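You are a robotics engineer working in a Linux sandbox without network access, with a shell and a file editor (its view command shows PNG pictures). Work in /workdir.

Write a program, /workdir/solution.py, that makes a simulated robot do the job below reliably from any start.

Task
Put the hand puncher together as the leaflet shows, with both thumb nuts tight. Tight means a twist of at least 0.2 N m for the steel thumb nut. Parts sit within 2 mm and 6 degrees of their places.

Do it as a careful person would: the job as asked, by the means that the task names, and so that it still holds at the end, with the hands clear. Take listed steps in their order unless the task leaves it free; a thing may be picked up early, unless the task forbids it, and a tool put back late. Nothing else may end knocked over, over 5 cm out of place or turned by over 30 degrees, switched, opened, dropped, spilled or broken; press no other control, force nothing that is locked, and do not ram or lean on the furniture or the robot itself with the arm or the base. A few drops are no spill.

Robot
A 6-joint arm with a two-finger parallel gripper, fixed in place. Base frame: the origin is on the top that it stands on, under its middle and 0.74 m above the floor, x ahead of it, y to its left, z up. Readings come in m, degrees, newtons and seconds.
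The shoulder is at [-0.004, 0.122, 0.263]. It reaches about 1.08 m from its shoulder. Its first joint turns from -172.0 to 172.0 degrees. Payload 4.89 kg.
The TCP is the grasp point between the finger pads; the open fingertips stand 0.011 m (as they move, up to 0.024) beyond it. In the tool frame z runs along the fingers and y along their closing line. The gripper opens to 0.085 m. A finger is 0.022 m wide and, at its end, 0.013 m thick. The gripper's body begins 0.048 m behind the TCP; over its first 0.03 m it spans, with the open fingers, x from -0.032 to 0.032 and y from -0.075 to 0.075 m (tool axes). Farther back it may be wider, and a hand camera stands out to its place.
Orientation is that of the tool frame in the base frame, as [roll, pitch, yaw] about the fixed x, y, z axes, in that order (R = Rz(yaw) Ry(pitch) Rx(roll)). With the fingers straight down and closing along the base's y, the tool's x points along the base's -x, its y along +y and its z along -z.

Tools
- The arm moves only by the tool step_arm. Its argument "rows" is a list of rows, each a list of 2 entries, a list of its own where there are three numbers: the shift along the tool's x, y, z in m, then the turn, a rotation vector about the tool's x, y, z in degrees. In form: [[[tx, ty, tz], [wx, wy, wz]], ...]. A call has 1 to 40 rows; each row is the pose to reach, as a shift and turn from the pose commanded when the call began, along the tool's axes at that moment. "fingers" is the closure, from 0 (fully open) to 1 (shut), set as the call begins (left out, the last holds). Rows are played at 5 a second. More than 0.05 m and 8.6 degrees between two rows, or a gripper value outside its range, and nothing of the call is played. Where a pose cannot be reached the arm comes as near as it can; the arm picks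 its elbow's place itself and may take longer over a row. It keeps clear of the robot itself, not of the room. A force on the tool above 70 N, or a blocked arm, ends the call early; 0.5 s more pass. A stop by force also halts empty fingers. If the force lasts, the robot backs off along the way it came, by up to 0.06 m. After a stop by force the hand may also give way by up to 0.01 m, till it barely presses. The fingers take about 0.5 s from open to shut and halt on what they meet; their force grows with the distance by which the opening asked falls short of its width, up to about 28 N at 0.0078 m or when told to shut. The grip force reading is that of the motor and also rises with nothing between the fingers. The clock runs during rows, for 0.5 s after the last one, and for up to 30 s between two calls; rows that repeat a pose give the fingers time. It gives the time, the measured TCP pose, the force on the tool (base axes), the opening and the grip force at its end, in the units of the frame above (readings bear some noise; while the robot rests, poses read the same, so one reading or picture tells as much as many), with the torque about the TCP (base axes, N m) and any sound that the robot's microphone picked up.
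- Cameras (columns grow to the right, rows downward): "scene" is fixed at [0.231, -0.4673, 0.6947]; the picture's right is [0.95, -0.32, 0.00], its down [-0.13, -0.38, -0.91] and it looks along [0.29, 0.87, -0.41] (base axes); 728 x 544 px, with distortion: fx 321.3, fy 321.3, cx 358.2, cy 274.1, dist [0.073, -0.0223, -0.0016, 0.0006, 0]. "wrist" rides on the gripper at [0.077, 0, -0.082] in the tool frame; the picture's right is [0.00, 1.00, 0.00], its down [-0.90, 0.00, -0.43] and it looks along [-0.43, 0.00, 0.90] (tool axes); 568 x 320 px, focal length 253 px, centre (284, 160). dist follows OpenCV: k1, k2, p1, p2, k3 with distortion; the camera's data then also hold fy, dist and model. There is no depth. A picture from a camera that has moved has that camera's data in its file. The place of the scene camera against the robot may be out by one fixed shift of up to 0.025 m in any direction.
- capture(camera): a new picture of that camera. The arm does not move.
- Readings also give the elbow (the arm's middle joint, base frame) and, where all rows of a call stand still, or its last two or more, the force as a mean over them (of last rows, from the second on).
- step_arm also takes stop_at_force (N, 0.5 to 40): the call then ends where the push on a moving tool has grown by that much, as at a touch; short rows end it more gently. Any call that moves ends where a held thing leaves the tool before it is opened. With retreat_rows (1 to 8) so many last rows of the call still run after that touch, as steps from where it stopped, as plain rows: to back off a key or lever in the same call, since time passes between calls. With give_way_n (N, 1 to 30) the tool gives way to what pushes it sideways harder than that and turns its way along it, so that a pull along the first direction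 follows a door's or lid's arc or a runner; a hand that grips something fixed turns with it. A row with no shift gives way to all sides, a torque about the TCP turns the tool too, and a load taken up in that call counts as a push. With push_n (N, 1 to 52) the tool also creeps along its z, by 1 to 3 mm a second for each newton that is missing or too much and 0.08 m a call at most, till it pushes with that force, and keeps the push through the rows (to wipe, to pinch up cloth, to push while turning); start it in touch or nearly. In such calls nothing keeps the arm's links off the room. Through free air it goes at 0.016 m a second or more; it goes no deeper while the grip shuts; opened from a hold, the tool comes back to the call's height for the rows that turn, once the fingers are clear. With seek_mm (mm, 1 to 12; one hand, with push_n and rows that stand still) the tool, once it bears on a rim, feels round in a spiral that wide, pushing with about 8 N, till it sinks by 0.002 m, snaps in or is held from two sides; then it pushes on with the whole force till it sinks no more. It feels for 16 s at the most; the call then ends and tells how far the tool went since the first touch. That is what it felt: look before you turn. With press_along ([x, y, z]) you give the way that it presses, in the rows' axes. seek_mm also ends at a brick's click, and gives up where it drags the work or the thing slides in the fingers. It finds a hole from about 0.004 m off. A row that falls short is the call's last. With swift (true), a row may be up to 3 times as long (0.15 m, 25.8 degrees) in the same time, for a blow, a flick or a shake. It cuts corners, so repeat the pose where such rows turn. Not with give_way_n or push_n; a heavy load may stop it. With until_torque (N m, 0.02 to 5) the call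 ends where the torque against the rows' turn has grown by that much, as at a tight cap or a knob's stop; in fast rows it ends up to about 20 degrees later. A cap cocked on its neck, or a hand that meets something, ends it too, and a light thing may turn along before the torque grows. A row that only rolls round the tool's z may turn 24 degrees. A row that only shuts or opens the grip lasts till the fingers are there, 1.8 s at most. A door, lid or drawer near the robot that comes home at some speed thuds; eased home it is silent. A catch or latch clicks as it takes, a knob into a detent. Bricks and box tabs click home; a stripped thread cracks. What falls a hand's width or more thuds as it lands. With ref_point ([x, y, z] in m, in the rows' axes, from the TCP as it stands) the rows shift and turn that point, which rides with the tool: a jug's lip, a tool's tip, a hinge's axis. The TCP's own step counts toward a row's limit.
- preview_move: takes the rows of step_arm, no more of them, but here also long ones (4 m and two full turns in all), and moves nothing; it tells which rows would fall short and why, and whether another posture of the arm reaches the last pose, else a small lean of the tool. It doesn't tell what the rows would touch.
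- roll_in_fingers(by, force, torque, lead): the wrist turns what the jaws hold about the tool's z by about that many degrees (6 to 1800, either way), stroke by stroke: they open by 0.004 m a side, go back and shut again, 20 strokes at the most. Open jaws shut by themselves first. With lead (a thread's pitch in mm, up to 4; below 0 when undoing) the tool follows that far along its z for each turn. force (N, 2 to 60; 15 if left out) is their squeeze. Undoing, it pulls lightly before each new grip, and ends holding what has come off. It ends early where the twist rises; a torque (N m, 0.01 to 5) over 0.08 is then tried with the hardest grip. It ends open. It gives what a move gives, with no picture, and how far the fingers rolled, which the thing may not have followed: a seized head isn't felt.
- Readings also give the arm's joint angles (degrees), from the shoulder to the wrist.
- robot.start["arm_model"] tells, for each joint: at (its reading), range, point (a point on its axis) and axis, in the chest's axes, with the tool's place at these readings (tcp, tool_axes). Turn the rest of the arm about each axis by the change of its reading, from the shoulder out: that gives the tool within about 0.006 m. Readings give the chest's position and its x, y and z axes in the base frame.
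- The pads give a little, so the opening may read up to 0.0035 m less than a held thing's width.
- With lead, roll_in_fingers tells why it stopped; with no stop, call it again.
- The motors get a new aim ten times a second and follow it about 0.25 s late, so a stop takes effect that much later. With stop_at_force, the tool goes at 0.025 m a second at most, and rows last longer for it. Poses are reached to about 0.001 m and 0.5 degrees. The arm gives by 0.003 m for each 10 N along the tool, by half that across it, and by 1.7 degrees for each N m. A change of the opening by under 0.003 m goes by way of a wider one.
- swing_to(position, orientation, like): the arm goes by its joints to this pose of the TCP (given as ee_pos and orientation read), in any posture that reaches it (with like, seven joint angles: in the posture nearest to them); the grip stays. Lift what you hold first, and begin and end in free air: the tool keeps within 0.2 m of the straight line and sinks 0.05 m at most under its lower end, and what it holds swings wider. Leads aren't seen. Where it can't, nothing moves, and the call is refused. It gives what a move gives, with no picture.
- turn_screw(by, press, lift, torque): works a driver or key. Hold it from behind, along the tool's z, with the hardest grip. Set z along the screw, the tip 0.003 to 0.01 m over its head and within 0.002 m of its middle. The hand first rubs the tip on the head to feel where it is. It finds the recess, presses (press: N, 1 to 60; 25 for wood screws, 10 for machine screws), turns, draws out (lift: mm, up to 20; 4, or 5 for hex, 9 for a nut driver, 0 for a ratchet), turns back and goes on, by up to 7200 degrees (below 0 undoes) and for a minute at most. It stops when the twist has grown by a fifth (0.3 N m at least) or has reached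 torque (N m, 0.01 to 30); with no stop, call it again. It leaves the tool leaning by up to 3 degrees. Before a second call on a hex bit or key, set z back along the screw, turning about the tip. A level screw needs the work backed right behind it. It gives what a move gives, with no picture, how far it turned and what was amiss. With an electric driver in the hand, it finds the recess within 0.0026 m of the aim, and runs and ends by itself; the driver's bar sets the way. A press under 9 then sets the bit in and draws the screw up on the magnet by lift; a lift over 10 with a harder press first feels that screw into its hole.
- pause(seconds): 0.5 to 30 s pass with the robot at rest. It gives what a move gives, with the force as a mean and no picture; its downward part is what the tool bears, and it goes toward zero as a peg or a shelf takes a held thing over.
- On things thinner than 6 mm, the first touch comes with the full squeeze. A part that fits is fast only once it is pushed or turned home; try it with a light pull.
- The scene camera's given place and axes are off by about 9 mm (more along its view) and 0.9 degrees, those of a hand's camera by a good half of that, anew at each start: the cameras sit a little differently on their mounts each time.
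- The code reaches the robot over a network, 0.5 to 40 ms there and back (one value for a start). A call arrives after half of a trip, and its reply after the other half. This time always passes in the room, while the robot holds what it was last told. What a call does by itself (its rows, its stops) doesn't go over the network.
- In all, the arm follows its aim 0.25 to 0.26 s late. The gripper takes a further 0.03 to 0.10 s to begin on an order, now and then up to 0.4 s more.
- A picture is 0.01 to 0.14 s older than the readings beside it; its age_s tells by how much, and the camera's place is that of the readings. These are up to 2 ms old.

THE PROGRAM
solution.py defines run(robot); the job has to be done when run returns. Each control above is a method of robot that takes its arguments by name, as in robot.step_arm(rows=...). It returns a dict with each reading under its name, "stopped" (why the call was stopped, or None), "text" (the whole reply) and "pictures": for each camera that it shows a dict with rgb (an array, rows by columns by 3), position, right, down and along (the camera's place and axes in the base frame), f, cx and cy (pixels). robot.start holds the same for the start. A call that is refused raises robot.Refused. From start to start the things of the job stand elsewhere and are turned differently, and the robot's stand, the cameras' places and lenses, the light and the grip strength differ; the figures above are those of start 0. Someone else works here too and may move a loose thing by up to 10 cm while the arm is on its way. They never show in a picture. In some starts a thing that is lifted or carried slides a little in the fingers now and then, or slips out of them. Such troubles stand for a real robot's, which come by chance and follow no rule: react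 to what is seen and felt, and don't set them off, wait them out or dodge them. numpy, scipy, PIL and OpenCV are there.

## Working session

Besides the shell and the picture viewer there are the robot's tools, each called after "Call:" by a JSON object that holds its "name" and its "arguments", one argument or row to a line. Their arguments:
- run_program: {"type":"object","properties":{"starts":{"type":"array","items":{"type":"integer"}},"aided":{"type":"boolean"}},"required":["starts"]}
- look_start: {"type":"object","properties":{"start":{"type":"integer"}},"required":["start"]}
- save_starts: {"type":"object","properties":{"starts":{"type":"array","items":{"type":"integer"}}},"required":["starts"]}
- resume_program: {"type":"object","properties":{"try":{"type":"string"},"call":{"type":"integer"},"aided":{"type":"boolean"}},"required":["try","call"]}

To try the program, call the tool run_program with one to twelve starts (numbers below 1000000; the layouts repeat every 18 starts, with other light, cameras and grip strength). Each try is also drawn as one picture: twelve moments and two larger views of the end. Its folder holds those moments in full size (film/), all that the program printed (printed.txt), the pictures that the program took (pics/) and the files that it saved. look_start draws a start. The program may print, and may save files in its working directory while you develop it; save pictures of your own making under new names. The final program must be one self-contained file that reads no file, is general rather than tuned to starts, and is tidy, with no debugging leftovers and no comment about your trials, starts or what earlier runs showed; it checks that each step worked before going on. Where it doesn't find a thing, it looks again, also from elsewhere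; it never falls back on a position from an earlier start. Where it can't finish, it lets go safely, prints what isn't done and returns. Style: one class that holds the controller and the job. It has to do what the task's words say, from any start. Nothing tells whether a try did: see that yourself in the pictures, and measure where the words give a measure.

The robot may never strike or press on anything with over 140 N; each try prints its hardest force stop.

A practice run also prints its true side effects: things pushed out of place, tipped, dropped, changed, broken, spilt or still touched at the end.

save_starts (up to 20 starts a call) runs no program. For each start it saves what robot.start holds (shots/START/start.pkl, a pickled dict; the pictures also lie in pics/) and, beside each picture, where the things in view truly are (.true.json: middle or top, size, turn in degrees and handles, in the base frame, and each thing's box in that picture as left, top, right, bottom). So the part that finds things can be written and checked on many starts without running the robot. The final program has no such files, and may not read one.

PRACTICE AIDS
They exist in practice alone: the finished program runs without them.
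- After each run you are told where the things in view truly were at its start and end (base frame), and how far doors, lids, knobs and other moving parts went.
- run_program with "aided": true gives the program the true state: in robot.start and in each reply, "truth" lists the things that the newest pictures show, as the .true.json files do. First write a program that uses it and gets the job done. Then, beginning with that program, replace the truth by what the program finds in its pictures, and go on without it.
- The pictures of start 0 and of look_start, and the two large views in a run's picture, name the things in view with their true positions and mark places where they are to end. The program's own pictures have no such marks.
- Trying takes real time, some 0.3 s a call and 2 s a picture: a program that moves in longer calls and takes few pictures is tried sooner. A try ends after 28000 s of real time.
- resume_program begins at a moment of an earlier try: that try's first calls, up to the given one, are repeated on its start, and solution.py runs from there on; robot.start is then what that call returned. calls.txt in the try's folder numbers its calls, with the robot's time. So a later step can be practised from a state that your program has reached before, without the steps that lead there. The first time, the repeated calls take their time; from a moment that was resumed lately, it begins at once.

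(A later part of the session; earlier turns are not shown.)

```bash
cd /workdir; sed -n 1,290p src/50_job.py
```

```text
# ---------------------------------------------------------------- the robot and its job

HIGH = 0.4
THREAD_PITCH = 1.25 * MM
TIGHT_TORQUES = (0.3, 0.26, 0.23)  # N m; the lower ones serve where the pads slip before the first is reached
LONGEST_SLIDE = 0.009
MOST_STALLS = 7
SWEEPS = ((0, 0), (0.08, 120), (-0.08, -120), (0, 60))  # each with its shift to the side and the camera's turn
ANYWHERE = grid(np.arange(0.0, 1.25, 0.01), np.arange(-1.1, 0.9, 0.01), [0.0])


class Setback(Exception):
    """A step did not work as planned."""


class Assembler:
    def __init__(self, robot):
        self.robot = robot
        self.read(robot.start)
        self.mount_error = np.zeros(6)
        self.calibrated = False
        self.cloth = self.table = self.board = self.base = self.held = None
        self.scenery, self.loose = [], []
        self.slots = empty_slots()

    # ---- moving

    def read(self, reply):
        self.p = np.array(reply["ee_pos"])
        self.R = Rotation.from_euler("xyz", reply["orientation"], degrees=True).as_matrix()
        self.pose = self.p, self.R
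        self.opening = reply["opening"]
        return reply["stopped"]

    def call(self, control, **arguments):
        """Runs one of the robot's controls; returns why it stopped early, if it did."""
        try:
            stopped = self.read(getattr(self.robot, control)(**arguments))
        except self.robot.Refused as refusal:
            raise Setback(f"{control} was refused: {refusal}") from refusal
        if self.held and self.opening < self.held.width / 2:
            kind, self.held = self.held.kind, None
            raise Setback(f"the {kind} is no longer in the fingers")
        return stopped

    def play(self, poses, **options):
        while poses:
            if norm(poses[0][0] - self.p) > 0.035 or norm(turn_vector(self.R.T @ poses[0][1])) > 6:
                poses = between(self.pose, poses[0]) + poses[1:]
            turned = [norm(turn_vector(self.R.T @ R)) > 150 for _, R in poses[:39]] + [True]
            count = turned.index(True) + 1
            rows = [[((p - self.p) @ self.R).tolist(), turn_vector(self.R.T @ R).tolist()] for p, R in poses[:count]]
            stopped = self.call("step_arm", rows=rows, **options)
            if stopped:
                return stopped
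            poses = poses[count:]

    def move(self, *legs):
        """Goes through free air along legs of (pose, step)."""
        poses, start = [], self.pose
        for end, step in legs:
            if norm(end[0] - start[0]) > 0.1 * MM or not np.allclose(end[1], start[1], atol=1e-3):
                poses += between(start, end, step)
                start = end
        stopped = self.play(poses + [start])
        if stopped:
            raise Setback(stopped)

    def travel(self, pose):
        legs = route(self.pose, pose, self.opening, self.things(), self.held)
        if not legs:
            raise Setback("there is no clear way for the arm")
        self.move(*legs)

    def settle(self, pose):
        for _ in range(2):
            if norm(pose[0] - self.p) > 0.4 * MM or norm(turn_vector(self.R.T @ pose[1])) > 0.3:
                self.move((pose, 0.003))

    def feel(self, target, force, step):
        """Shifts the tool toward a point until it meets something; returns how far it is from the point."""
        shares = spread(0, 1, step / max(norm(target - self.p), step))[1:]
        self.play([shifted(self.pose, t * (target - self.p)) for t in shares], stop_at_force=force)
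        return norm(target - self.p)

    def set_fingers(self, opening):
        self.play([self.pose] * 2, fingers=float(np.clip(1 - opening / FULL_OPENING, 0, 1)))

    def release(self):
        """Opens a little and leaves upward."""
        width, self.held = self.opening, None
        self.set_fingers(width + RELEASE_GAP + 1.5 * MM)
        self.rise(0.045)

    def rise(self, height):
        self.move((shifted(self.pose, height * UP), 0.01))

    # ---- looking

    def fitted(self):
        return [slot for slot in self.slots if slot.filled]

    def to_fit(self):
        return [slot for slot in self.slots if not slot.filled]

    def in_place(self, slot):
        return carried(slot, self.base.p, self.base.R)

    def assembly(self):
        return members(self.base, self.fitted()) if self.base else []

    def things(self):
        return self.scenery + self.loose + self.assembly()

    def look(self):
        view = prepare(self.robot.capture(camera="wrist")["pictures"]["wrist"], self.opening, *self.pose)
        mount(view, self.mount_error, 4 if self.calibrated else 12)
        if self.cloth is None:
            self.cloth = cloth_tone([view])
        classify(view, self.cloth)
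        return view

    def look_down(self, way, radius):
        self.travel((radius * along(way) + HIGH * UP, tool_axes(way)))
        return self.look()

    def look_at(self, target, reach, earlier=(), facing=None):
        """A view of the target, or none if the arm cannot get there."""
        place = plan_view(target, reach, self.pose, self.things(), earlier, facing)
        if not place:
            return []
        self.travel(place.pose)
        return [self.look()]

    def look_round(self, target, reach, count):
        """Views of the target from different sides."""
        if self.opening < FULL_OPENING - 0.005:
            self.set_fingers(FULL_OPENING)
        views = []
        for _ in range(count):
            views += self.look_at(target, reach, views)
        if not views:
            raise Setback("there is no place to look from")
        return views

    # ---- finding things

    def take_stock(self, sweeps):
        """Finds out anew where everything is and which parts are in place."""
        self.set_fingers(FULL_OPENING)
        views = self.overview()
        if self.calibrated:
            self.review_all()
        else:
            self.calibrate_camera(views)
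        self.survey(views, sweeps)

    def overview(self):
        """Finds the base, the board and the leaflet from high up."""
        if not self.scenery:
            self.rise(HIGH - self.p[2])
        views = []
        for way in (heading(self.base.p) if self.base else -15, 20, -50, 60, -90):
            views.append(self.look_down(way, 0.42))
            if self.find_base(views):
                break
        else:
            raise Setback("the base is nowhere to be seen")
        views += [self.look_down(heading(self.base.p), radius) for radius in (0.6, 0.82)]
        self.cloth = cloth_tone(views[-3:-1])
        for view in views:
            classify(view, self.cloth)
        self.find_scenery(views)
        return views

    def find_base(self, views):
        found = find_large("base", views, None, [], ANYWHERE)
        guesses = [centred("base", found.R @ turn(UP, yaw), centre(found)) for yaw in (0, 180)] if found else []
        bases = [fit(guess, views, [], RESTING, riders=self.fitted()) for guess in guesses + self.assembly()[:1]]
        scores = [support(members(base, self.fitted()), views, []) for base in bases]
        if bases and max(scores) > CONVINCING or found and found.score > 0.3:
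            self.base = bases[np.argmax(scores)]
            return True

    def find_scenery(self, views):
        """The board and the leaflet that faces it; whatever stands beside the leaflet is kept clear of as a whole."""
        self.table, found = map_table(views), []
        places = ANYWHERE[within(self.table.hull, ANYWHERE)]
        for kind in ("board", "leaflet"):
            thing = find_large(kind, views, None, found + self.assembly(), places, *found)
            if not thing or thing.score < 0.3:
                raise Setback(f"the {kind} is nowhere to be seen")
            found.append(thing)
        self.board, leaflet = found
        self.scenery = [self.board, leaflet, body("clutter", leaflet.R, leaflet.p)]

    def calibrate_camera(self, far_views):
        """Finds how the camera sits on its mount, from views all round the bare base."""
        views = []
        for way, reach in ((-135, 0.16), (-45, 0.2), (45, 0.16), (135, 0.2)):
            views += self.look_at(self.base.p + 0.018 * UP, reach, facing=heading(self.base.p) + way)
        blue = [Record(**{**vars(view), "tensor": edge_tensor(cv2.GaussianBlur(view.colour["blue"], (0, 0), 1.5))})
                for view in views]
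        rough, error = calibrate(self.base, blue, self.mount_error, (24, 18, 12, 8, 6))
        results = []
        for yaw in (0, 180):
            base, fine = calibrate(centred("base", rough.R @ turn(UP, yaw), centre(rough)), views, error, (6, 4, 3, 2, 1.5))
            results.append((support([base], views, []), base, fine))
        score, base, error = max(results, key=lambda result: result[0])
        if len(views) < 3 or score < 0.65:
            raise Setback("the views of the base do not agree")
        self.base, self.mount_error = calibrate(base, views + far_views, error, (3, 2, 1.5, 1.2, 1, 1, 1))
        self.calibrated = True
        for view in far_views:
            mount(view, self.mount_error)

    def survey(self, far_views, sweeps):
        """Finds the loose parts by so many sweeps along the table, and by more while some are missing or in doubt."""
        wanted = Counter(slot.kind for slot in self.to_fit())
        way = unit((self.board.p - self.base.p) * FLAT)
        length = norm(self.board.p - self.base.p)
        views = []
        for count, (side, spin) in enumerate(SWEEPS, 1):
            for step in spread(-0.1, length + 0.2, 0.13):
                target = self.base.p + step * way + side * np.cross(UP, way)
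                views += self.look_at(target, 0.28, facing=heading(way) + spin)
            if count < min(sweeps, len(SWEEPS)):
                continue
            self.find_scenery(far_views + views)
            known = self.scenery + self.assembly()
            large = []
            for kind in ("strip", "bar"):
                part = wanted[kind] and find_large(kind, views + far_views[-1:], self.table, known + large, ANYWHERE)
                if part and part.score > CONVINCING:
                    large.append(part)
            small = {kind: count for kind, count in wanted.items() if SHAPES[kind].round}
            self.loose = large + find_small(small, views, self.table, known + large)
            self.table = map_table(far_views + views, self.loose)
            if sum(part.score > CERTAIN for part in self.loose) == len(self.to_fit()):
                return

    def inspect(self, part):
        """Looks closely at a loose part and returns it as it truly lies, with the views of it."""
        views = self.look_round(thickest(part), 0.15, 2) if part.shape.round else self.look_round(centre(part), 0.2, 3)
        others = without(self.things(), part)
        if part.shape.round:
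            found = find_round(part.kind, clues(part.kind, views, self.table, others), others, thickest(part), 0.024)
        else:
            found = find_large(part.kind, views, self.table, others, ANYWHERE[norm(ANYWHERE - part.p * FLAT) < 0.03])
        if not found or found.score < CONVINCING:
            raise Setback(f"the {part.kind} is not where it was")
        found.views = views
        self.loose = without(self.loose, part) + [found]
        return found

    def locate_base(self, views, riders, in_front):
        others = self.scenery + self.loose + [in_front]
        base = fit(self.base, views, others, RESTING, riders=riders)
        if support(members(base, riders), views, others) < CONVINCING:
            raise Setback("the base is not where it was")
        self.base = base

    def seated(self, slot, views):
        """The part as it sits in its place, or None; a nut may sit anywhere on its stud."""
        planned = self.in_place(slot)
        others = self.scenery + members(self.base, without(self.fitted(), slot))
        play = 0.008 if slot.kind == "nut" else 0
        guesses = [body(slot.kind, planned.R, planned.p + rise * UP) for rise in np.linspace(0, play, 5 if play else 1)]
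        part = max((fit(guess, views, others, stiffness(2, 2), (3, 2, 1.5, 1, 1)) for guess in guesses),
                   key=lambda part: support([part], views, others))
        part.rise = part.p[2] - planned.p[2]
        shown = support([part], views, others) > 0.55 and colour_shares(part, clues(slot.kind, views, None, []))[0] > 0.2
        aside = norm((thickest(part) - thickest(planned) if part.shape.round else part.p - planned.p) * FLAT)
        if shown and aside < 2 * MM and -2 * MM < part.rise < play + 2 * MM and tilt(part) < 6:
            return part

    def review(self, slot):
        """Checks from two sides whether a place holds its part, and returns the part if so."""
        believed, slot.filled = slot.filled, True
        try:
            views = self.look_round(centre(self.in_place(slot)), 0.17, 2)
        finally:
            slot.filled = believed
        self.locate_base(views, without(self.fitted(), slot), self.in_place(slot))
        part = self.seated(slot, views)
        slot.filled, slot.tight = bool(part), bool(part) and slot.tight
        return part
```

```bash
cd /workdir; sed -n 290,540p src/50_job.py
```

```text
    def review_all(self):
        """Checks the places of the parts that show, and those that are to be filled next."""
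        next_kinds = [slot.kind for slot in self.to_fit()[:1]]
        for slot in self.slots[::-1]:
            if (slot.filled or slot.kind in next_kinds) and not any(covers(upper, slot) for upper in self.fitted()):
                self.review(slot)

    # ---- handling parts

    def way_down(self, slopes, things):
        """A planner that puts a held part on bare cloth between the base and the board."""
        spots = free_spots(self.table, self.base.p + 0.2 * unit(self.board.p - self.base.p), things)
        return lambda held, start: plan_set_down(held, start, slopes, spots, self.table, things)

    def choose_grasp(self, part, slot):
        """A grasp that serves to fit the part; failing that, one to put it down more handily."""
        others, spec = without(self.things(), part), GRIPS[part.kind]
        if slot and (part.kind in ("strip", "bar", "pin") or tilt(part) < 1):
            goal = self.in_place(slot)
            grasp = plan_grasp(part, self.pose, spec.steepest, spec.lowest,
                               lambda held, start: plan_insertion(held, start, goal, others), others)
            if grasp:
                return grasp, True
        for slopes in STANCES[part.kind]:
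            grasp = plan_grasp(part, self.pose, 180, -1 if slopes == LYING else 2.5 * MM, self.way_down(slopes, others), others)
            if grasp:
                return grasp, False
        return None, False

    def pick(self, part, grasp):
        others = without(self.things(), part)
        self.set_fingers(grasp.opening)
        before = shifted(grasp.pose, -APPROACH * grasp.R[:, 2])
        self.travel(before)
        self.settle(before)
        if self.feel(grasp.pose[0], 6, 0.004) > 0.004:
            raise Setback(f"something is in the way to the {part.kind}")
        view = self.look()
        ties = stiffness([2, 2, 0.1], [0.1, 0.1, 2]) if tilt(part) % 179 < 1 else stiffness(1, 2)
        seen = fit(grasp.part, [view] + part.views, others, ties, (3, 2, 1.5, 1, 1))
        if support([seen], [view], others) < 0.3:
            raise Setback(f"the {part.kind} is not between the fingers")
        self.set_fingers(0)
        if not min(grasp.width, GRIPS[part.kind].width) - 0.004 < self.opening < grasp.width + 0.005:
            raise Setback(f"the fingers did not close on the {part.kind}")
        self.held = gripped(seen, self.pose, self.opening)
        self.loose = without(self.loose, part)
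        self.held.first_seen = self.see_held(self.look())

    def see_held(self, view):
        """The held part in the tool frame, as a view shows it."""
        ties = stiffness([2, 0.2, 2], [0.3, 3, 0.3], self.R)
        fits = [fit(carried(self.held, self.p + rise * MM * UP, self.R), [view], [], ties) for rise in (0, -2, 2)]
        return relative(max(fits, key=lambda part: support([part], [view], [])), *self.pose)

    def set_down(self):
        """Puts the held part on bare cloth and returns it as it should lie."""
        for slopes in STANCES[self.held.kind]:
            place = self.way_down(slopes, self.things())(self.held, self.pose)
            if place:
                break
        else:
            raise Setback(f"there is no room to put the {self.held.kind} down")
        self.travel(shifted(place.pose, 0.03 * UP))
        if self.feel(place.pose[0] - 0.004 * UP, 3, 0.002) > 0.015:
            raise Setback(f"something lies where the {self.held.kind} was to be put down")
        part = carried(self.held, *self.pose)
        self.loose.append(part)
        self.release()
        return part

    def make_room(self, part):
        """Moves a close neighbour of a part that cannot be grasped."""
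        def gap(other):
            return distance(skin(other), part).min()

        for other in sorted((other for other in without(self.loose, part) if gap(other) < 0.06), key=gap):
            other = self.inspect(other)
            grasp, _ = self.choose_grasp(other, None)
            if grasp:
                self.pick(other, grasp)
                self.set_down()
                return
        raise Setback(f"the {part.kind} cannot be grasped as it lies")

    def insert(self, slot):
        """Carries the held part to its place and lowers it in; tells whether it went all the way."""
        for _ in range(2):
            plan = plan_insertion(self.held, self.pose, self.in_place(slot), self.things())
            if not plan:
                return False
            self.travel(shifted(plan.pose, max(slot.depth + 0.016, 0.07 - slot.p[2]) * UP))
            if self.feel(plan.pose[0] + (slot.depth + LONGEST_SLIDE) * UP, 5, 0.004) > 0.006:
                raise Setback(f"something is in the way of the {slot.kind}")
            view = self.look()
            seen = self.see_held(view)
            if min(norm(turn_vector(seen.R.T @ before.R)) for before in (self.held, self.held.first_seen)) > 6:
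                return False
            self.locate_base([view], self.fitted(), carried(self.held, *self.pose))
            goal = self.in_place(slot)
            if self.held.shape.round:
                goal.R = plan.pose[1] @ self.held.R
            end = holding(self.held, goal)
            if self.lower_into(slot, end):
                return True
            self.feel(np.r_[self.p[:2], end[0][2] + slot.depth + 0.016], 15, 0.003)
        return False

    def lower_into(self, slot, end):
        """Feels down to the end pose, and round for the opening where the part comes to bear too early.

        A part that has sunk in the fingers is home early: it is then hemmed in, or has gone most of a long way.
        """
        self.settle(shifted(end, (slot.depth + LONGEST_SLIDE) * UP))
        before, hemmed_in = np.inf, False
        for attempt in range(4):
            self.feel(np.r_[(self.p if attempt else end[0])[:2], end[0][2] - 0.003], 4, MM)
            short = self.p[2] - end[0][2]
            if slot.kind == "nut":
                return short < slot.depth + 1.5 * MM
            stays = before - short < 1.5 * MM and short < LONGEST_SLIDE
            if short < 1.3 * MM or stays and (hemmed_in or slot.depth > 2 * LONGEST_SLIDE):
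                return True
            if attempt < 3:
                before = short
                hemmed_in = self.play([self.pose] * 2, push_n=6, seek_mm=3, press_along=(-UP @ self.R).tolist())
        return False

    def twist(self, degrees, torque):
        """Turns the nut between the jaws; tells whether its twist reached the torque on the way."""
        stopped = self.call("roll_in_fingers", by=degrees, force=15, torque=torque, lead=THREAD_PITCH / MM)
        return "torque asked for" in (stopped or "")

    def screw_down(self, slot):
        """Turns a nut till it bears, or till the fingertips are about to touch the bar; tells whether it bears."""
        self.held = None
        for _ in range(6):
            room = self.p[2] - finger_depth(GRIPS["nut"].width) - self.in_place(slot).p[2] - 0.8 * MM
            if room < 0.1 * MM:
                break
            if self.twist(min(360 * room / THREAD_PITCH, 1800), TIGHT_TORQUES[-1]):
                return True
        return False

    def install(self, slot):
        """Brings a part to its place, by way of the cloth if it cannot be fitted as it lies."""
        parts = sorted((part for part in self.loose if part.kind == slot.kind), key=lambda part: norm(part.p - self.base.p))
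        if not parts:
            raise Setback(f"no loose {slot.kind} was found")
        part = parts[0]
        for _ in range(6):
            part = self.inspect(part)
            grasp, direct = self.choose_grasp(part, slot)
            if not grasp:
                self.make_room(part)
                continue
            self.pick(part, grasp)
            if direct and self.insert(slot):
                slot.filled = True
                if slot.kind == "nut":
                    self.screw_down(slot)
                    self.rise(0.045)
                else:
                    self.release()
                if not self.review(slot):
                    raise Setback(f"the {slot.kind} does not sit in its place")
                return
            part = self.set_down()
        raise Setback(f"the {slot.kind} does not go into its place")

    def tighten(self, slot):
        """Tries the twist of a nut on its stud once more, and checks that it has come down on the bar."""
        nut = self.review(slot)
        if not nut:
            raise Setback("a nut is not on its stud")
        nut = body("nut", np.eye(3), self.in_place(slot).p + max(nut.rise, 0) * UP)
        others = self.scenery + self.loose + members(self.base, without(self.fitted(), slot))
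        grasp = plan_grasp(nut, self.pose, 1, GRIPS["nut"].lowest, lambda held, start: Record(cost=0), others)
        if not grasp:
            raise Setback("a nut cannot be reached")
        self.set_fingers(grasp.opening)
        self.travel(shifted(grasp.pose, 0.025 * UP))
        if self.feel(grasp.pose[0], 6, 0.003) > 0.004:
            raise Setback("something is in the way to a nut")
        self.settle(grasp.pose)
        twisted = self.screw_down(slot) and any(self.twist(90, torque) for torque in TIGHT_TORQUES)
        self.rise(0.045)
        nut = self.review(slot)
        slot.tight = bool(twisted and nut and nut.rise < 3 * MM)
        if not slot.tight:
            raise Setback("a nut did not come tight")

    # ---- the job

    def assemble(self):
        for slot in self.slots:
            if slot.kind == "spring":
                for nut in self.slots:
                    if nut.kind == "nut" and not nut.tight:
                        self.tighten(nut)
            if not slot.filled:
                self.install(slot)

    def let_go(self):
        """Leaves the hand empty, open and above the parts."""
        try:
            if self.held:
                self.set_down()
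        except Setback as setback:
            print(f"Setback: {setback}.")
        if self.held:
            self.feel(self.p * FLAT, 3, 0.003)
        if self.held or self.p[2] < 0.12:
            self.release()

    def undone(self):
        return ([f"fit a {slot.kind}" for slot in self.to_fit()]
                + ["tighten a nut" for slot in self.slots if slot.kind == "nut" and not slot.tight])

    def run(self):
        """Does the job; after a setback it takes stock and goes on, until too many in a row bring no progress."""
        stalls, fewest = 0, len(self.undone())
        while stalls < MOST_STALLS:
            try:
                self.let_go()
                self.take_stock(sweeps=1 + stalls)
                self.assemble()
                break
            except Setback as setback:
                print(f"Setback: {setback}.")
                left = len(self.undone())
                stalls, fewest = 1 if left < fewest else stalls + 1, min(left, fewest)
        try:
            self.let_go()
            self.look_down(heading(self.p), 0.5)
        except Setback as setback:
            print(f"The hand could not withdraw: {setback}.")
        left = self.undone()
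        print(f"Not done: {', '.join(left)}." if left else "The hand puncher is assembled and both nuts are tight.")


def run(robot):
    Assembler(robot).run()
```

```bash
cd /workdir; cat dev/tap.py dev/drop.py dev/lib.py dev/ed.py dev/sum.py; cat dev/t28.py dev/t25.py dev/t16.py
```

```text
# ================================================================ development wrapper
import pickle, time, traceback, builtins
np.set_printoptions(precision=2, suppress=True, linewidth=200)
NAMES={'hand punch base':'base','stop strip':'strip','guide bar':'bar','punch die':'die','rubber spring':'spring','punch pin':'pin','steel thumb nut':'nut','punch parts board':'board','leaflet':'leaflet'}
LOG=open('log.txt','w')
class Tap:
    def __init__(s,r): s.r=r; s.start=r.start; s.Refused=r.Refused; s.n=0; s.state=r.start; s.truth=[]; s.T=[]
    def __getattr__(s,name):
        def f(**kw):
            o=getattr(s.r,name)(**kw); s.n+=1
            if name=='capture':
                pickle.dump(dict(o,state={k:v for k,v in s.state.items() if k!='pictures'}),open('v%03d.pkl'%s.n,'wb'))
                s.truth=[t for t in o.get('truth',[]) if t['name'] in NAMES]
                s.T=[t for t in s.T if not any(u['name']==t['name'] and norm(np.array(u['centre'])-t['centre'])<.015 for u in s.truth)]+s.truth
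            elif 'ee_pos' in o:
                s.state=o
                if name!='step_arm' or 'push_n' in kw or (o['stopped'] and 'stop_at_force' not in kw):
                    log('   ',name,'seek' if 'push_n' in kw else '',str(o['stopped'])[:70],o.get('fingers rolled',''),np.array(o['ft_force']))
                snd=[l[:90] for l in o['text'].split('\n') if l.strip() and not l.startswith(('time_s','ee_pos','orient','ft_force','wrist_t','opening','grip_f','joint','elbow','chest','stopped','fingers rolled','mean','ft_','truth','the twist','strokes','the tool went'))]
                if snd: log('    SOUND',snd)
            return o
        return f
def log(*x): builtins.print('#%d %.0fs'%(TAP.n,TAP.state['time_s']),*x,file=LOG,flush=True)
def print(*x): log('PRINT',*x); builtins.print(*x)
def versus(t,fresh=False):
    if t is None: return 'None'
    c=[u for u in (TAP.truth if fresh else TAP.T) if NAMES[u['name']]==t.kind]; s='%s%s t%.0f'%(t.kind,' %.2f'%t.score if hasattr(t,'score') else '',tilt(t))
    if not c: return s+' at %s'%(centre(t)*1000)
    u=min(c,key=lambda u:norm(np.array(u['centre'])-centre(t))); d=(centre(t)-u['centre'])*1000
    return '%s%s/%d d[%.1f %.1f %.1f]%s'%('!!' if norm(d)>5 or abs(tilt(t)-u['tilt'])>6 else '',s,u['tilt'],*d,'' if t.shape.round else ' y%.1f'%wrap(heading(t.R[:,0])-u['yaw']))
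def hook(name,after):
    old=getattr(Assembler,name)
    def new(self,*a,**k):
        t=time.process_time(); r=old(self,*a,**k)
        try: log(name,after(self,r,*a,**k),'cpu%.0f'%(time.process_time()-t))
        except Exception: log(name,traceback.format_exc())
        return r
    setattr(Assembler,name,new)
_support=support; LAST=[]
def support(g,v,o):
    r=_support(g,v,o); LAST[:]=[r,g]; return r
def snapshot(s,name):
    pickle.dump({k:([Record(**{a:b for a,b in vars(t).items() if a not in('views','shape','first_seen','terms')}) for t in v] if isinstance(v,list) else v) for k,v in vars(s).items() if k not in('robot','held') and (k!='table' or name=='state')},open('%s%03d.pkl'%(name,TAP.n),'wb')); return ''
hook('overview',lambda s,r:', '.join(versus(t) for t in [s.base]+s.scenery[:2]))
hook('calibrate_camera',lambda s,r,v:'%s %s %s'%(s.mount_error[:3]*1000,np.degrees(s.mount_error[3:]),versus(s.base)))
hook('survey',lambda s,r,*a:snapshot(s,'state')+', '.join(versus(t) for t in s.scenery[:2]+s.loose))
hook('inspect',lambda s,r,p:snapshot(s,'state')+versus(r)+' r%.2f'%norm(r.p))
hook('choose_grasp',lambda s,r,*a:r[0] and 'direct %s lean %.0f slant %.0f open %.0f cost %.2f'%(r[1],angle(r[0].R[:,2],-UP),angle(r[0].R[:,2],-r[0].part.R[:,2]),r[0].opening*1000,r[0].cost))
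hook('pick',lambda s,r,p,g:'support %.2f open %.1f %s arm %s'%(LAST[0],s.opening*1000,versus(carried(s.held,*s.pose),True),(s.p-g.pose[0])*1000))
hook('see_held',lambda s,r,v:'%s %s model: %s open %.1f'%(departure(r,s.held)[:3]*1000,np.degrees(departure(r,s.held)[3:]),versus(carried(s.held,*s.pose),True),s.opening*1000))
hook('locate_base',lambda s,r,*a:'support %.2f %s'%(LAST[0],versus(s.base)))
hook('seated',lambda s,r,sl,v:'%s | support %.2f colour %.2f %s off %s'%(r and 'ok',LAST[0],colour_shares(LAST[1][0],clues(sl.kind,v,None,[]))[0],versus(LAST[1][0]),(LAST[1][0].p-s.in_place(sl).p)*1000))
hook('lower_into',lambda s,r,sl,e:'%s %s'%(r,(s.p-e[0])*1000))
hook('set_down',lambda s,r:'at %s tilt %.0f low %.1f'%(r.p*1000,tilt(r),skin(r)[:,2].min()*1000))
_feel=Assembler.feel
def feel(self,target,force,step):
    r=_feel(self,target,force,step)
    if force==6 and r>.0025: log('    blocked %.1f'%(r*1000),TAP.state['stopped'] and TAP.state['stopped'][:60],np.array(TAP.state['ft_force']))
    return r
Assembler.feel=feel
def run(robot):
    global TAP
    TAP=Tap(robot)
    try: Assembler(TAP).run()
    except Exception: log(traceback.format_exc()); raise

_travel=Assembler.travel; DROPPED=set(); RNG=[]
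def travel(self,pose):
    if not RNG: RNG.append(np.random.default_rng(int(abs(self.robot.start['pictures']['wrist']['rgb'].astype(int).sum()))))
    key=self.held and (self.held.kind,len(self.fitted()))
    if key and key not in DROPPED:
        DROPPED.add(key)
        legs=route(self.pose,pose,self.opening,self.things(),self.held)
        if legs and RNG[0].random()<.75:
            poses,start=[],self.pose
            for end,step in legs: poses+=between(start,end,step); start=end
            k=max(3,int((len(poses)-3)*RNG[0].uniform(.25,1)**.7))
            self.play(poses[:k]); kind,self.held=self.held.kind,None
            log('DROP',kind,self.p,'from base',relative(body('die',np.eye(3),self.p),self.base.p,self.base.R).p*1000)
            self.play(poses[k:k+3],fingers=float(max(0,1-(self.opening+.008)/FULL_OPENING)))
            raise Setback('lab drop')
    _travel(self,pose)
Assembler.travel=travel
import glob,pickle,sys,os
sys.path.insert(0,'/workdir/dev')
from util import *
exec(compile(''.join(open(f).read() for f in sorted(glob.glob('/workdir/src/*.py'))),'/workdir/dev/all.py','exec'))
open('/workdir/dev/all.py','w').write(''.join(open(f).read() for f in sorted(glob.glob('/workdir/src/*.py'))))
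from util import grid as tile
exec('def grid(*axes):\n    return np.stack(np.meshgrid(*axes, indexing="ij"), -1).reshape(-1, len(axes))')
np.set_printoptions(precision=3, suppress=True, linewidth=170)
STARTS=[0,1,2,3,4,5,7,9,10,11,14,16]
NAMES={'hand punch base':'base','stop strip':'strip','guide bar':'bar','punch die':'die','rubber spring':'spring','punch pin':'pin','steel thumb nut':'nut','punch parts board':'board','leaflet':'leaflet'}
def dataset(s,run='007'):
    V={};T={}
    for f in sorted(glob.glob(f'/workdir/runs/{run}_start{s}/*.pkl')):
        n=os.path.basename(f)[:-4]; o=pickle.load(open(f,'rb'))
        for t in o.get('truth',[]):
            if t['name'] in NAMES: T[(t['name'],tuple(np.round(t['centre'],2)))]=t
        if 'wrist' in o['pictures']:
            st=o['state']; v=prepare(o['pictures']['wrist'],st['opening'],np.array(st['ee_pos']),Rotation.from_euler('xyz',st['orientation'],degrees=True).as_matrix()); v.name=n; mount(v,np.zeros(6),12); V[n]=v
    B=[]
    for t in T.values():
        k=NAMES[t['name']]
        if k in SHAPES: b=centred(k,turn(UP,t['yaw']),np.array(t['centre'])); b.tilt=t['tilt']; b.t=t; B.append(b)
    return V,B
def draw(v,things,s=2,around=None,size=(120,120),mask=False,occl=True):
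    im=cv2.resize(np.ascontiguousarray(v.rgb[:,:,::-1]),None,fx=s,fy=s,interpolation=cv2.INTER_CUBIC)
    if mask:
        c,_=cv2.findContours(cv2.resize(v.free,None,fx=s,fy=s,interpolation=0),cv2.RETR_LIST,cv2.CHAIN_APPROX_NONE); cv2.drawContours(im,c,-1,(255,255,0),1)
    for t in things:
        for a in seen_edges(v,t,[o for o in things if o is not t] if occl else [])[1]: cv2.circle(im,tuple((((a+.5)*s-.5)*16).astype(int)),14,(0,255,0),-1,cv2.LINE_AA,4)
    if around is not None:
        u=(project(v,around)+.5)*s; im=cv2.getRectSubPix(im,(int(size[0]*s),int(size[1]*s)),(float(round(u[0]))+.5,float(round(u[1]))+.5))
    return im
class Fake:
    Refused=KeyError
    start=dict(ee_pos=[.6,0,.15],orientation=[180,0,180],opening=.085,stopped=None)
def restore(path):
    a=Assembler(Fake()); d=pickle.load(open(path,'rb')); vars(a).update(d)
    a.board=[t for t in a.scenery if t.kind=='board'][0]
    for t in a.loose+a.scenery+a.slots+[a.base]: t.shape=SHAPES[t.kind]
    return a
def blame(pose,opening,things,held=None):
    return ' '.join('%s %.1f'%(n,1000*c) for n,c in [('table',clearance(pose,opening,[],held))]+[(t.kind,clearance(pose,opening,[t],held,-1)) for t in things] if c<.004)
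def loadv(run,n,err=None,cloth=None):
    o=pickle.load(open(f'/workdir/runs/{run}/v{n:03d}.pkl','rb')); st=o['state']
    v=prepare(o['pictures']['wrist'],st['opening'],np.array(st['ee_pos']),Rotation.from_euler('xyz',st['orientation'],degrees=True).as_matrix())
    v.n=n; v.truth=[t for t in o.get('truth',[]) if t['name'] in NAMES]
    mount(v,np.zeros(6) if err is None else err,12 if err is None else 4)
    if cloth is not None: classify(v,cloth)
    return v
def nums(run,pre='v'): return sorted(int(os.path.basename(f)[len(pre):-4]) for f in glob.glob(f'/workdir/runs/{run}/{pre}[0-9]*.pkl'))
def state(run,n):
    s=[k for k in nums(run,'state') if k<=n] or nums(run,'state')[:1]
    return restore(f'/workdir/runs/{run}/state{s[-1]:03d}.pkl')
def truthof(v,kind): return [centred(kind,turn(UP,t['yaw']),np.array(t['centre'])) for t in v.truth if NAMES[t['name']]==kind]
def sub(f,a,b,n=1):
    f='/workdir/src/'+{'G':'10_geometry','A':'20_arm','V':'30_vision','F':'35_finding','P':'40_planning','J':'50_job'}.get(f,f)+'.py' if len(f)==1 else f
    s=open(f).read(); assert s.count(a)>=1,(f,a); open(f,'w').write(s.replace(a,b,n))
import re,sys,glob,numpy as np,collections
S=collections.defaultdict(list)
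for f in sorted(glob.glob(f'/workdir/runs/{sys.argv[1]}_start*/log.txt')):
    s=f.split('start')[1].split('/')[0]
    for l in open(f):
        l=l.strip(); n=l.split()[0] if l else ''
        if 'Traceback' in l or 'Error' in l: print(s,l[:150])
        if 'PRINT' in l and 'assembled' not in l or 'choose_grasp None' in l or 'SOUND' in l: print(s,l[:130])
        for step in ('survey','inspect','calibrate_camera'):
            if f' {step} ' in l:
                for m in re.finditer(r'(!!)?(\w+) ?([\d.]+)? t(\d+)/(\d+) d\[(.*?)\]',l):
                    e=np.linalg.norm(np.array(m[6].split(),float)); sc=float(m[3] or 1); S[step,m[2]].append((sc,e))
                    if m[2]!='leaflet' and (m[1] or e>2.5 or sc<.6) or e>10: print(s,n,step,m[0])
        m=re.search(r'seated (\w+) \| support ([\d.]+) colour ([\d.]+) (!!)?(\w+)',l)
        if m and (m[1]=='ok' and (m[4] or float(m[2])<.66 or float(m[3])<.35) or m[1]=='None' and (not m[4] or float(m[2])>.45 and float(m[3])>.1)): print(s,l[:140])
        if 'lower_into False' in l: print(s,l[:100])
        m=re.search(r'pick support ([\d.]+)',l)
        if m and (float(m[1])<.45 or '!!' in l): print(s,l[:120])
        m=re.search(r'locate_base support ([\d.]+) .* d\[(.*?)\]',l)
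        if m and (float(m[1])<.5 or np.linalg.norm(np.array(m[2].split(),float))>2): print(s,l[:120])
if len(sys.argv)>2:
    for k,v in sorted(S.items()): v=np.array(v); print(k,len(v),'score min %.2f med %.2f err med %.1f max %.1f'%(v[:,0].min(),np.median(v[:,0]),np.median(v[:,1]),v[:,1].max()))
from lib import *
run='016_start57'
a=state(run,507)
sets=[(505,507,512),(809,811,817),(914,916,922)]
V=[[loadv(run,n,a.mount_error,a.cloth) for n in s if n in nums(run)] for s in sets]
res=[]
for r in (6.5,7,7.5,8):
  for h in (2,2.5,3,3.5,4,4.5):
    SHAPES['nut']=shape("steel", drums=[(0, 0, 13.05, h+.3, 14.7),(0,0,r,0,h)], holes=[(0, 0, z, 4.4) for z in (0, 15)]+[(0,0,0,r)])
    sc=[]
    for vs in V:
        t=[t for t in vs[1].truth if 'nut' in t['name'] and t['tilt']>170][0]
        b=fit(centred('nut',turn([1,0,0],180),np.array(t['centre'])-.0005*UP),vs,[],RESTING,(3,2,1.5,1,1)); sc.append(support([b],vs,[]))
    res.append((np.mean(sc),r,h)); 
print(*sorted(res,reverse=True)[:8],sep='\n')
_,r,h=max(res)
SHAPES['nut']=shape("steel", drums=[(0, 0, 13.05, h+.3, 14.7),(0,0,r,0,h)], holes=[(0, 0, z, 4.4) for z in (0, 15)]+[(0,0,0,r)])
ims=[]
for vs in V:
    t=[t for t in vs[1].truth if 'nut' in t['name'] and t['tilt']>170][0]
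    b=fit(centred('nut',turn([1,0,0],180),np.array(t['centre'])-.0005*UP),vs,[],RESTING,(3,2,1.5,1,1))
    ims+=[draw(v,[b],4,centre(b),(80,80)) for v in vs[1:]]
a=state(run,337); v=loadv(run,337,a.mount_error,a.cloth); a.slots=state(run,326).slots
ims2=draw(v,a.assembly()+truthof(v,'bar'),2)
tile(ims,6,'/workdir/dev/b.png'); b=cv2.imread('/workdir/dev/b.png'); tile([b,ims2],1)
# replay find_small of surveys
from lib import *
import re,time
for run in sys.argv[1:]:
    N=nums(run); prev=0
    for l in open(f'/workdir/runs/{run}/log.txt'):
        m=re.match(r'#(\d+) \d+s (\w+) ',l)
        if not m: continue
        n=int(m[1])
        if m[2]=='survey':
            a=state(run,n); V=[loadv(run,k,a.mount_error,a.cloth) for k in N if prev<k<=n]
            wanted=Counter(s.kind for s in a.to_fit() if s.shape.round)
            known=a.scenery+a.assembly()+[t for t in a.loose if not t.shape.round]
            table=map_table(V+[loadv(run,k,a.mount_error,a.cloth) for k in N[:3]])
            t0=time.time()
            import lib
            allc=[]; old=lib.find_round
            lib.find_round=lambda *x,**k:(allc.append(old(*x,**k)),allc[-1])[1]
            F=find_small(wanted,V,table,known); lib.find_round=old
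            T=[t for v in V for t in v.truth]
            def err(f):
                c=[norm(np.array(t['centre'])-centre(f)) for t in T if NAMES[t['name']]==f.kind]; return min(c,default=1)*1000
            wanted2=Counter({k:9 for k in wanted}); F2=[]
            for f in best_of(allc,99):
                if f.score>.4 and colour_shares(f,clues(f.kind,f.views,table,known+F2))[0]>.3: F2.append(f)
            false=[(f.kind,round(f.score,2),round(err(f))) for f in F2 if not any(f is g for g in F)]
            print(run[-7:],n,len(V),'found %d/%d'%(len(F),sum(wanted.values())),'min %.2f'%min([f.score for f in F],default=1),[(f.kind,round(f.score,2),round(err(f))) for f in F if err(f)>3 or f.score<.56],'false',false,'%.0fs'%(time.time()-t0),flush=True)
        if m[2] in('calibrate_camera','seated','overview','survey'): prev=n
# replay inspect of round parts
from lib import *
import re,time
kinds=sys.argv[1].split(',')
for run in sys.argv[2:]:
    N=nums(run)
    for l in open(f'/workdir/runs/{run}/log.txt'):
        m=re.match(r'#(\d+) \d+s inspect (!!)?(\w+) (.*) cpu',l)
        if not m or m[3] not in kinds: continue
        n=int(m[1]); a=state(run,n); V=[loadv(run,k,a.mount_error,a.cloth) for k in N if k<=n][-2:] if 0 else [loadv(run,k,a.mount_error,a.cloth) for k in [k for k in N if k<=n][-2:]]
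        kind=m[3]; T=[t for t in V[-1].truth if NAMES[t['name']]==kind]
        t=min(T,key=lambda t:norm(np.array(t['centre'])-V[-1].p-V[-1].R[:,2]*.15))
        c=np.array(t['centre']); others=a.scenery+[a.base]+[centred(NAMES[u['name']],turn(UP,u['yaw']),np.array(u['centre'])) for u in V[-1].truth if u is not t and NAMES[u['name']] not in('base','board','leaflet')]
        t0=time.time(); f=find_round(kind,clues(kind,V,a.table,others),others,c,0.025 if kind=='pin' and t['tilt']>5 else .015)
        print(run[-7:],n,m[4],'-> %.2f t%.0f'%(f.score,tilt(f)),(centre(f)-c).round(4)*1000,'%.0fs'%(time.time()-t0))
```

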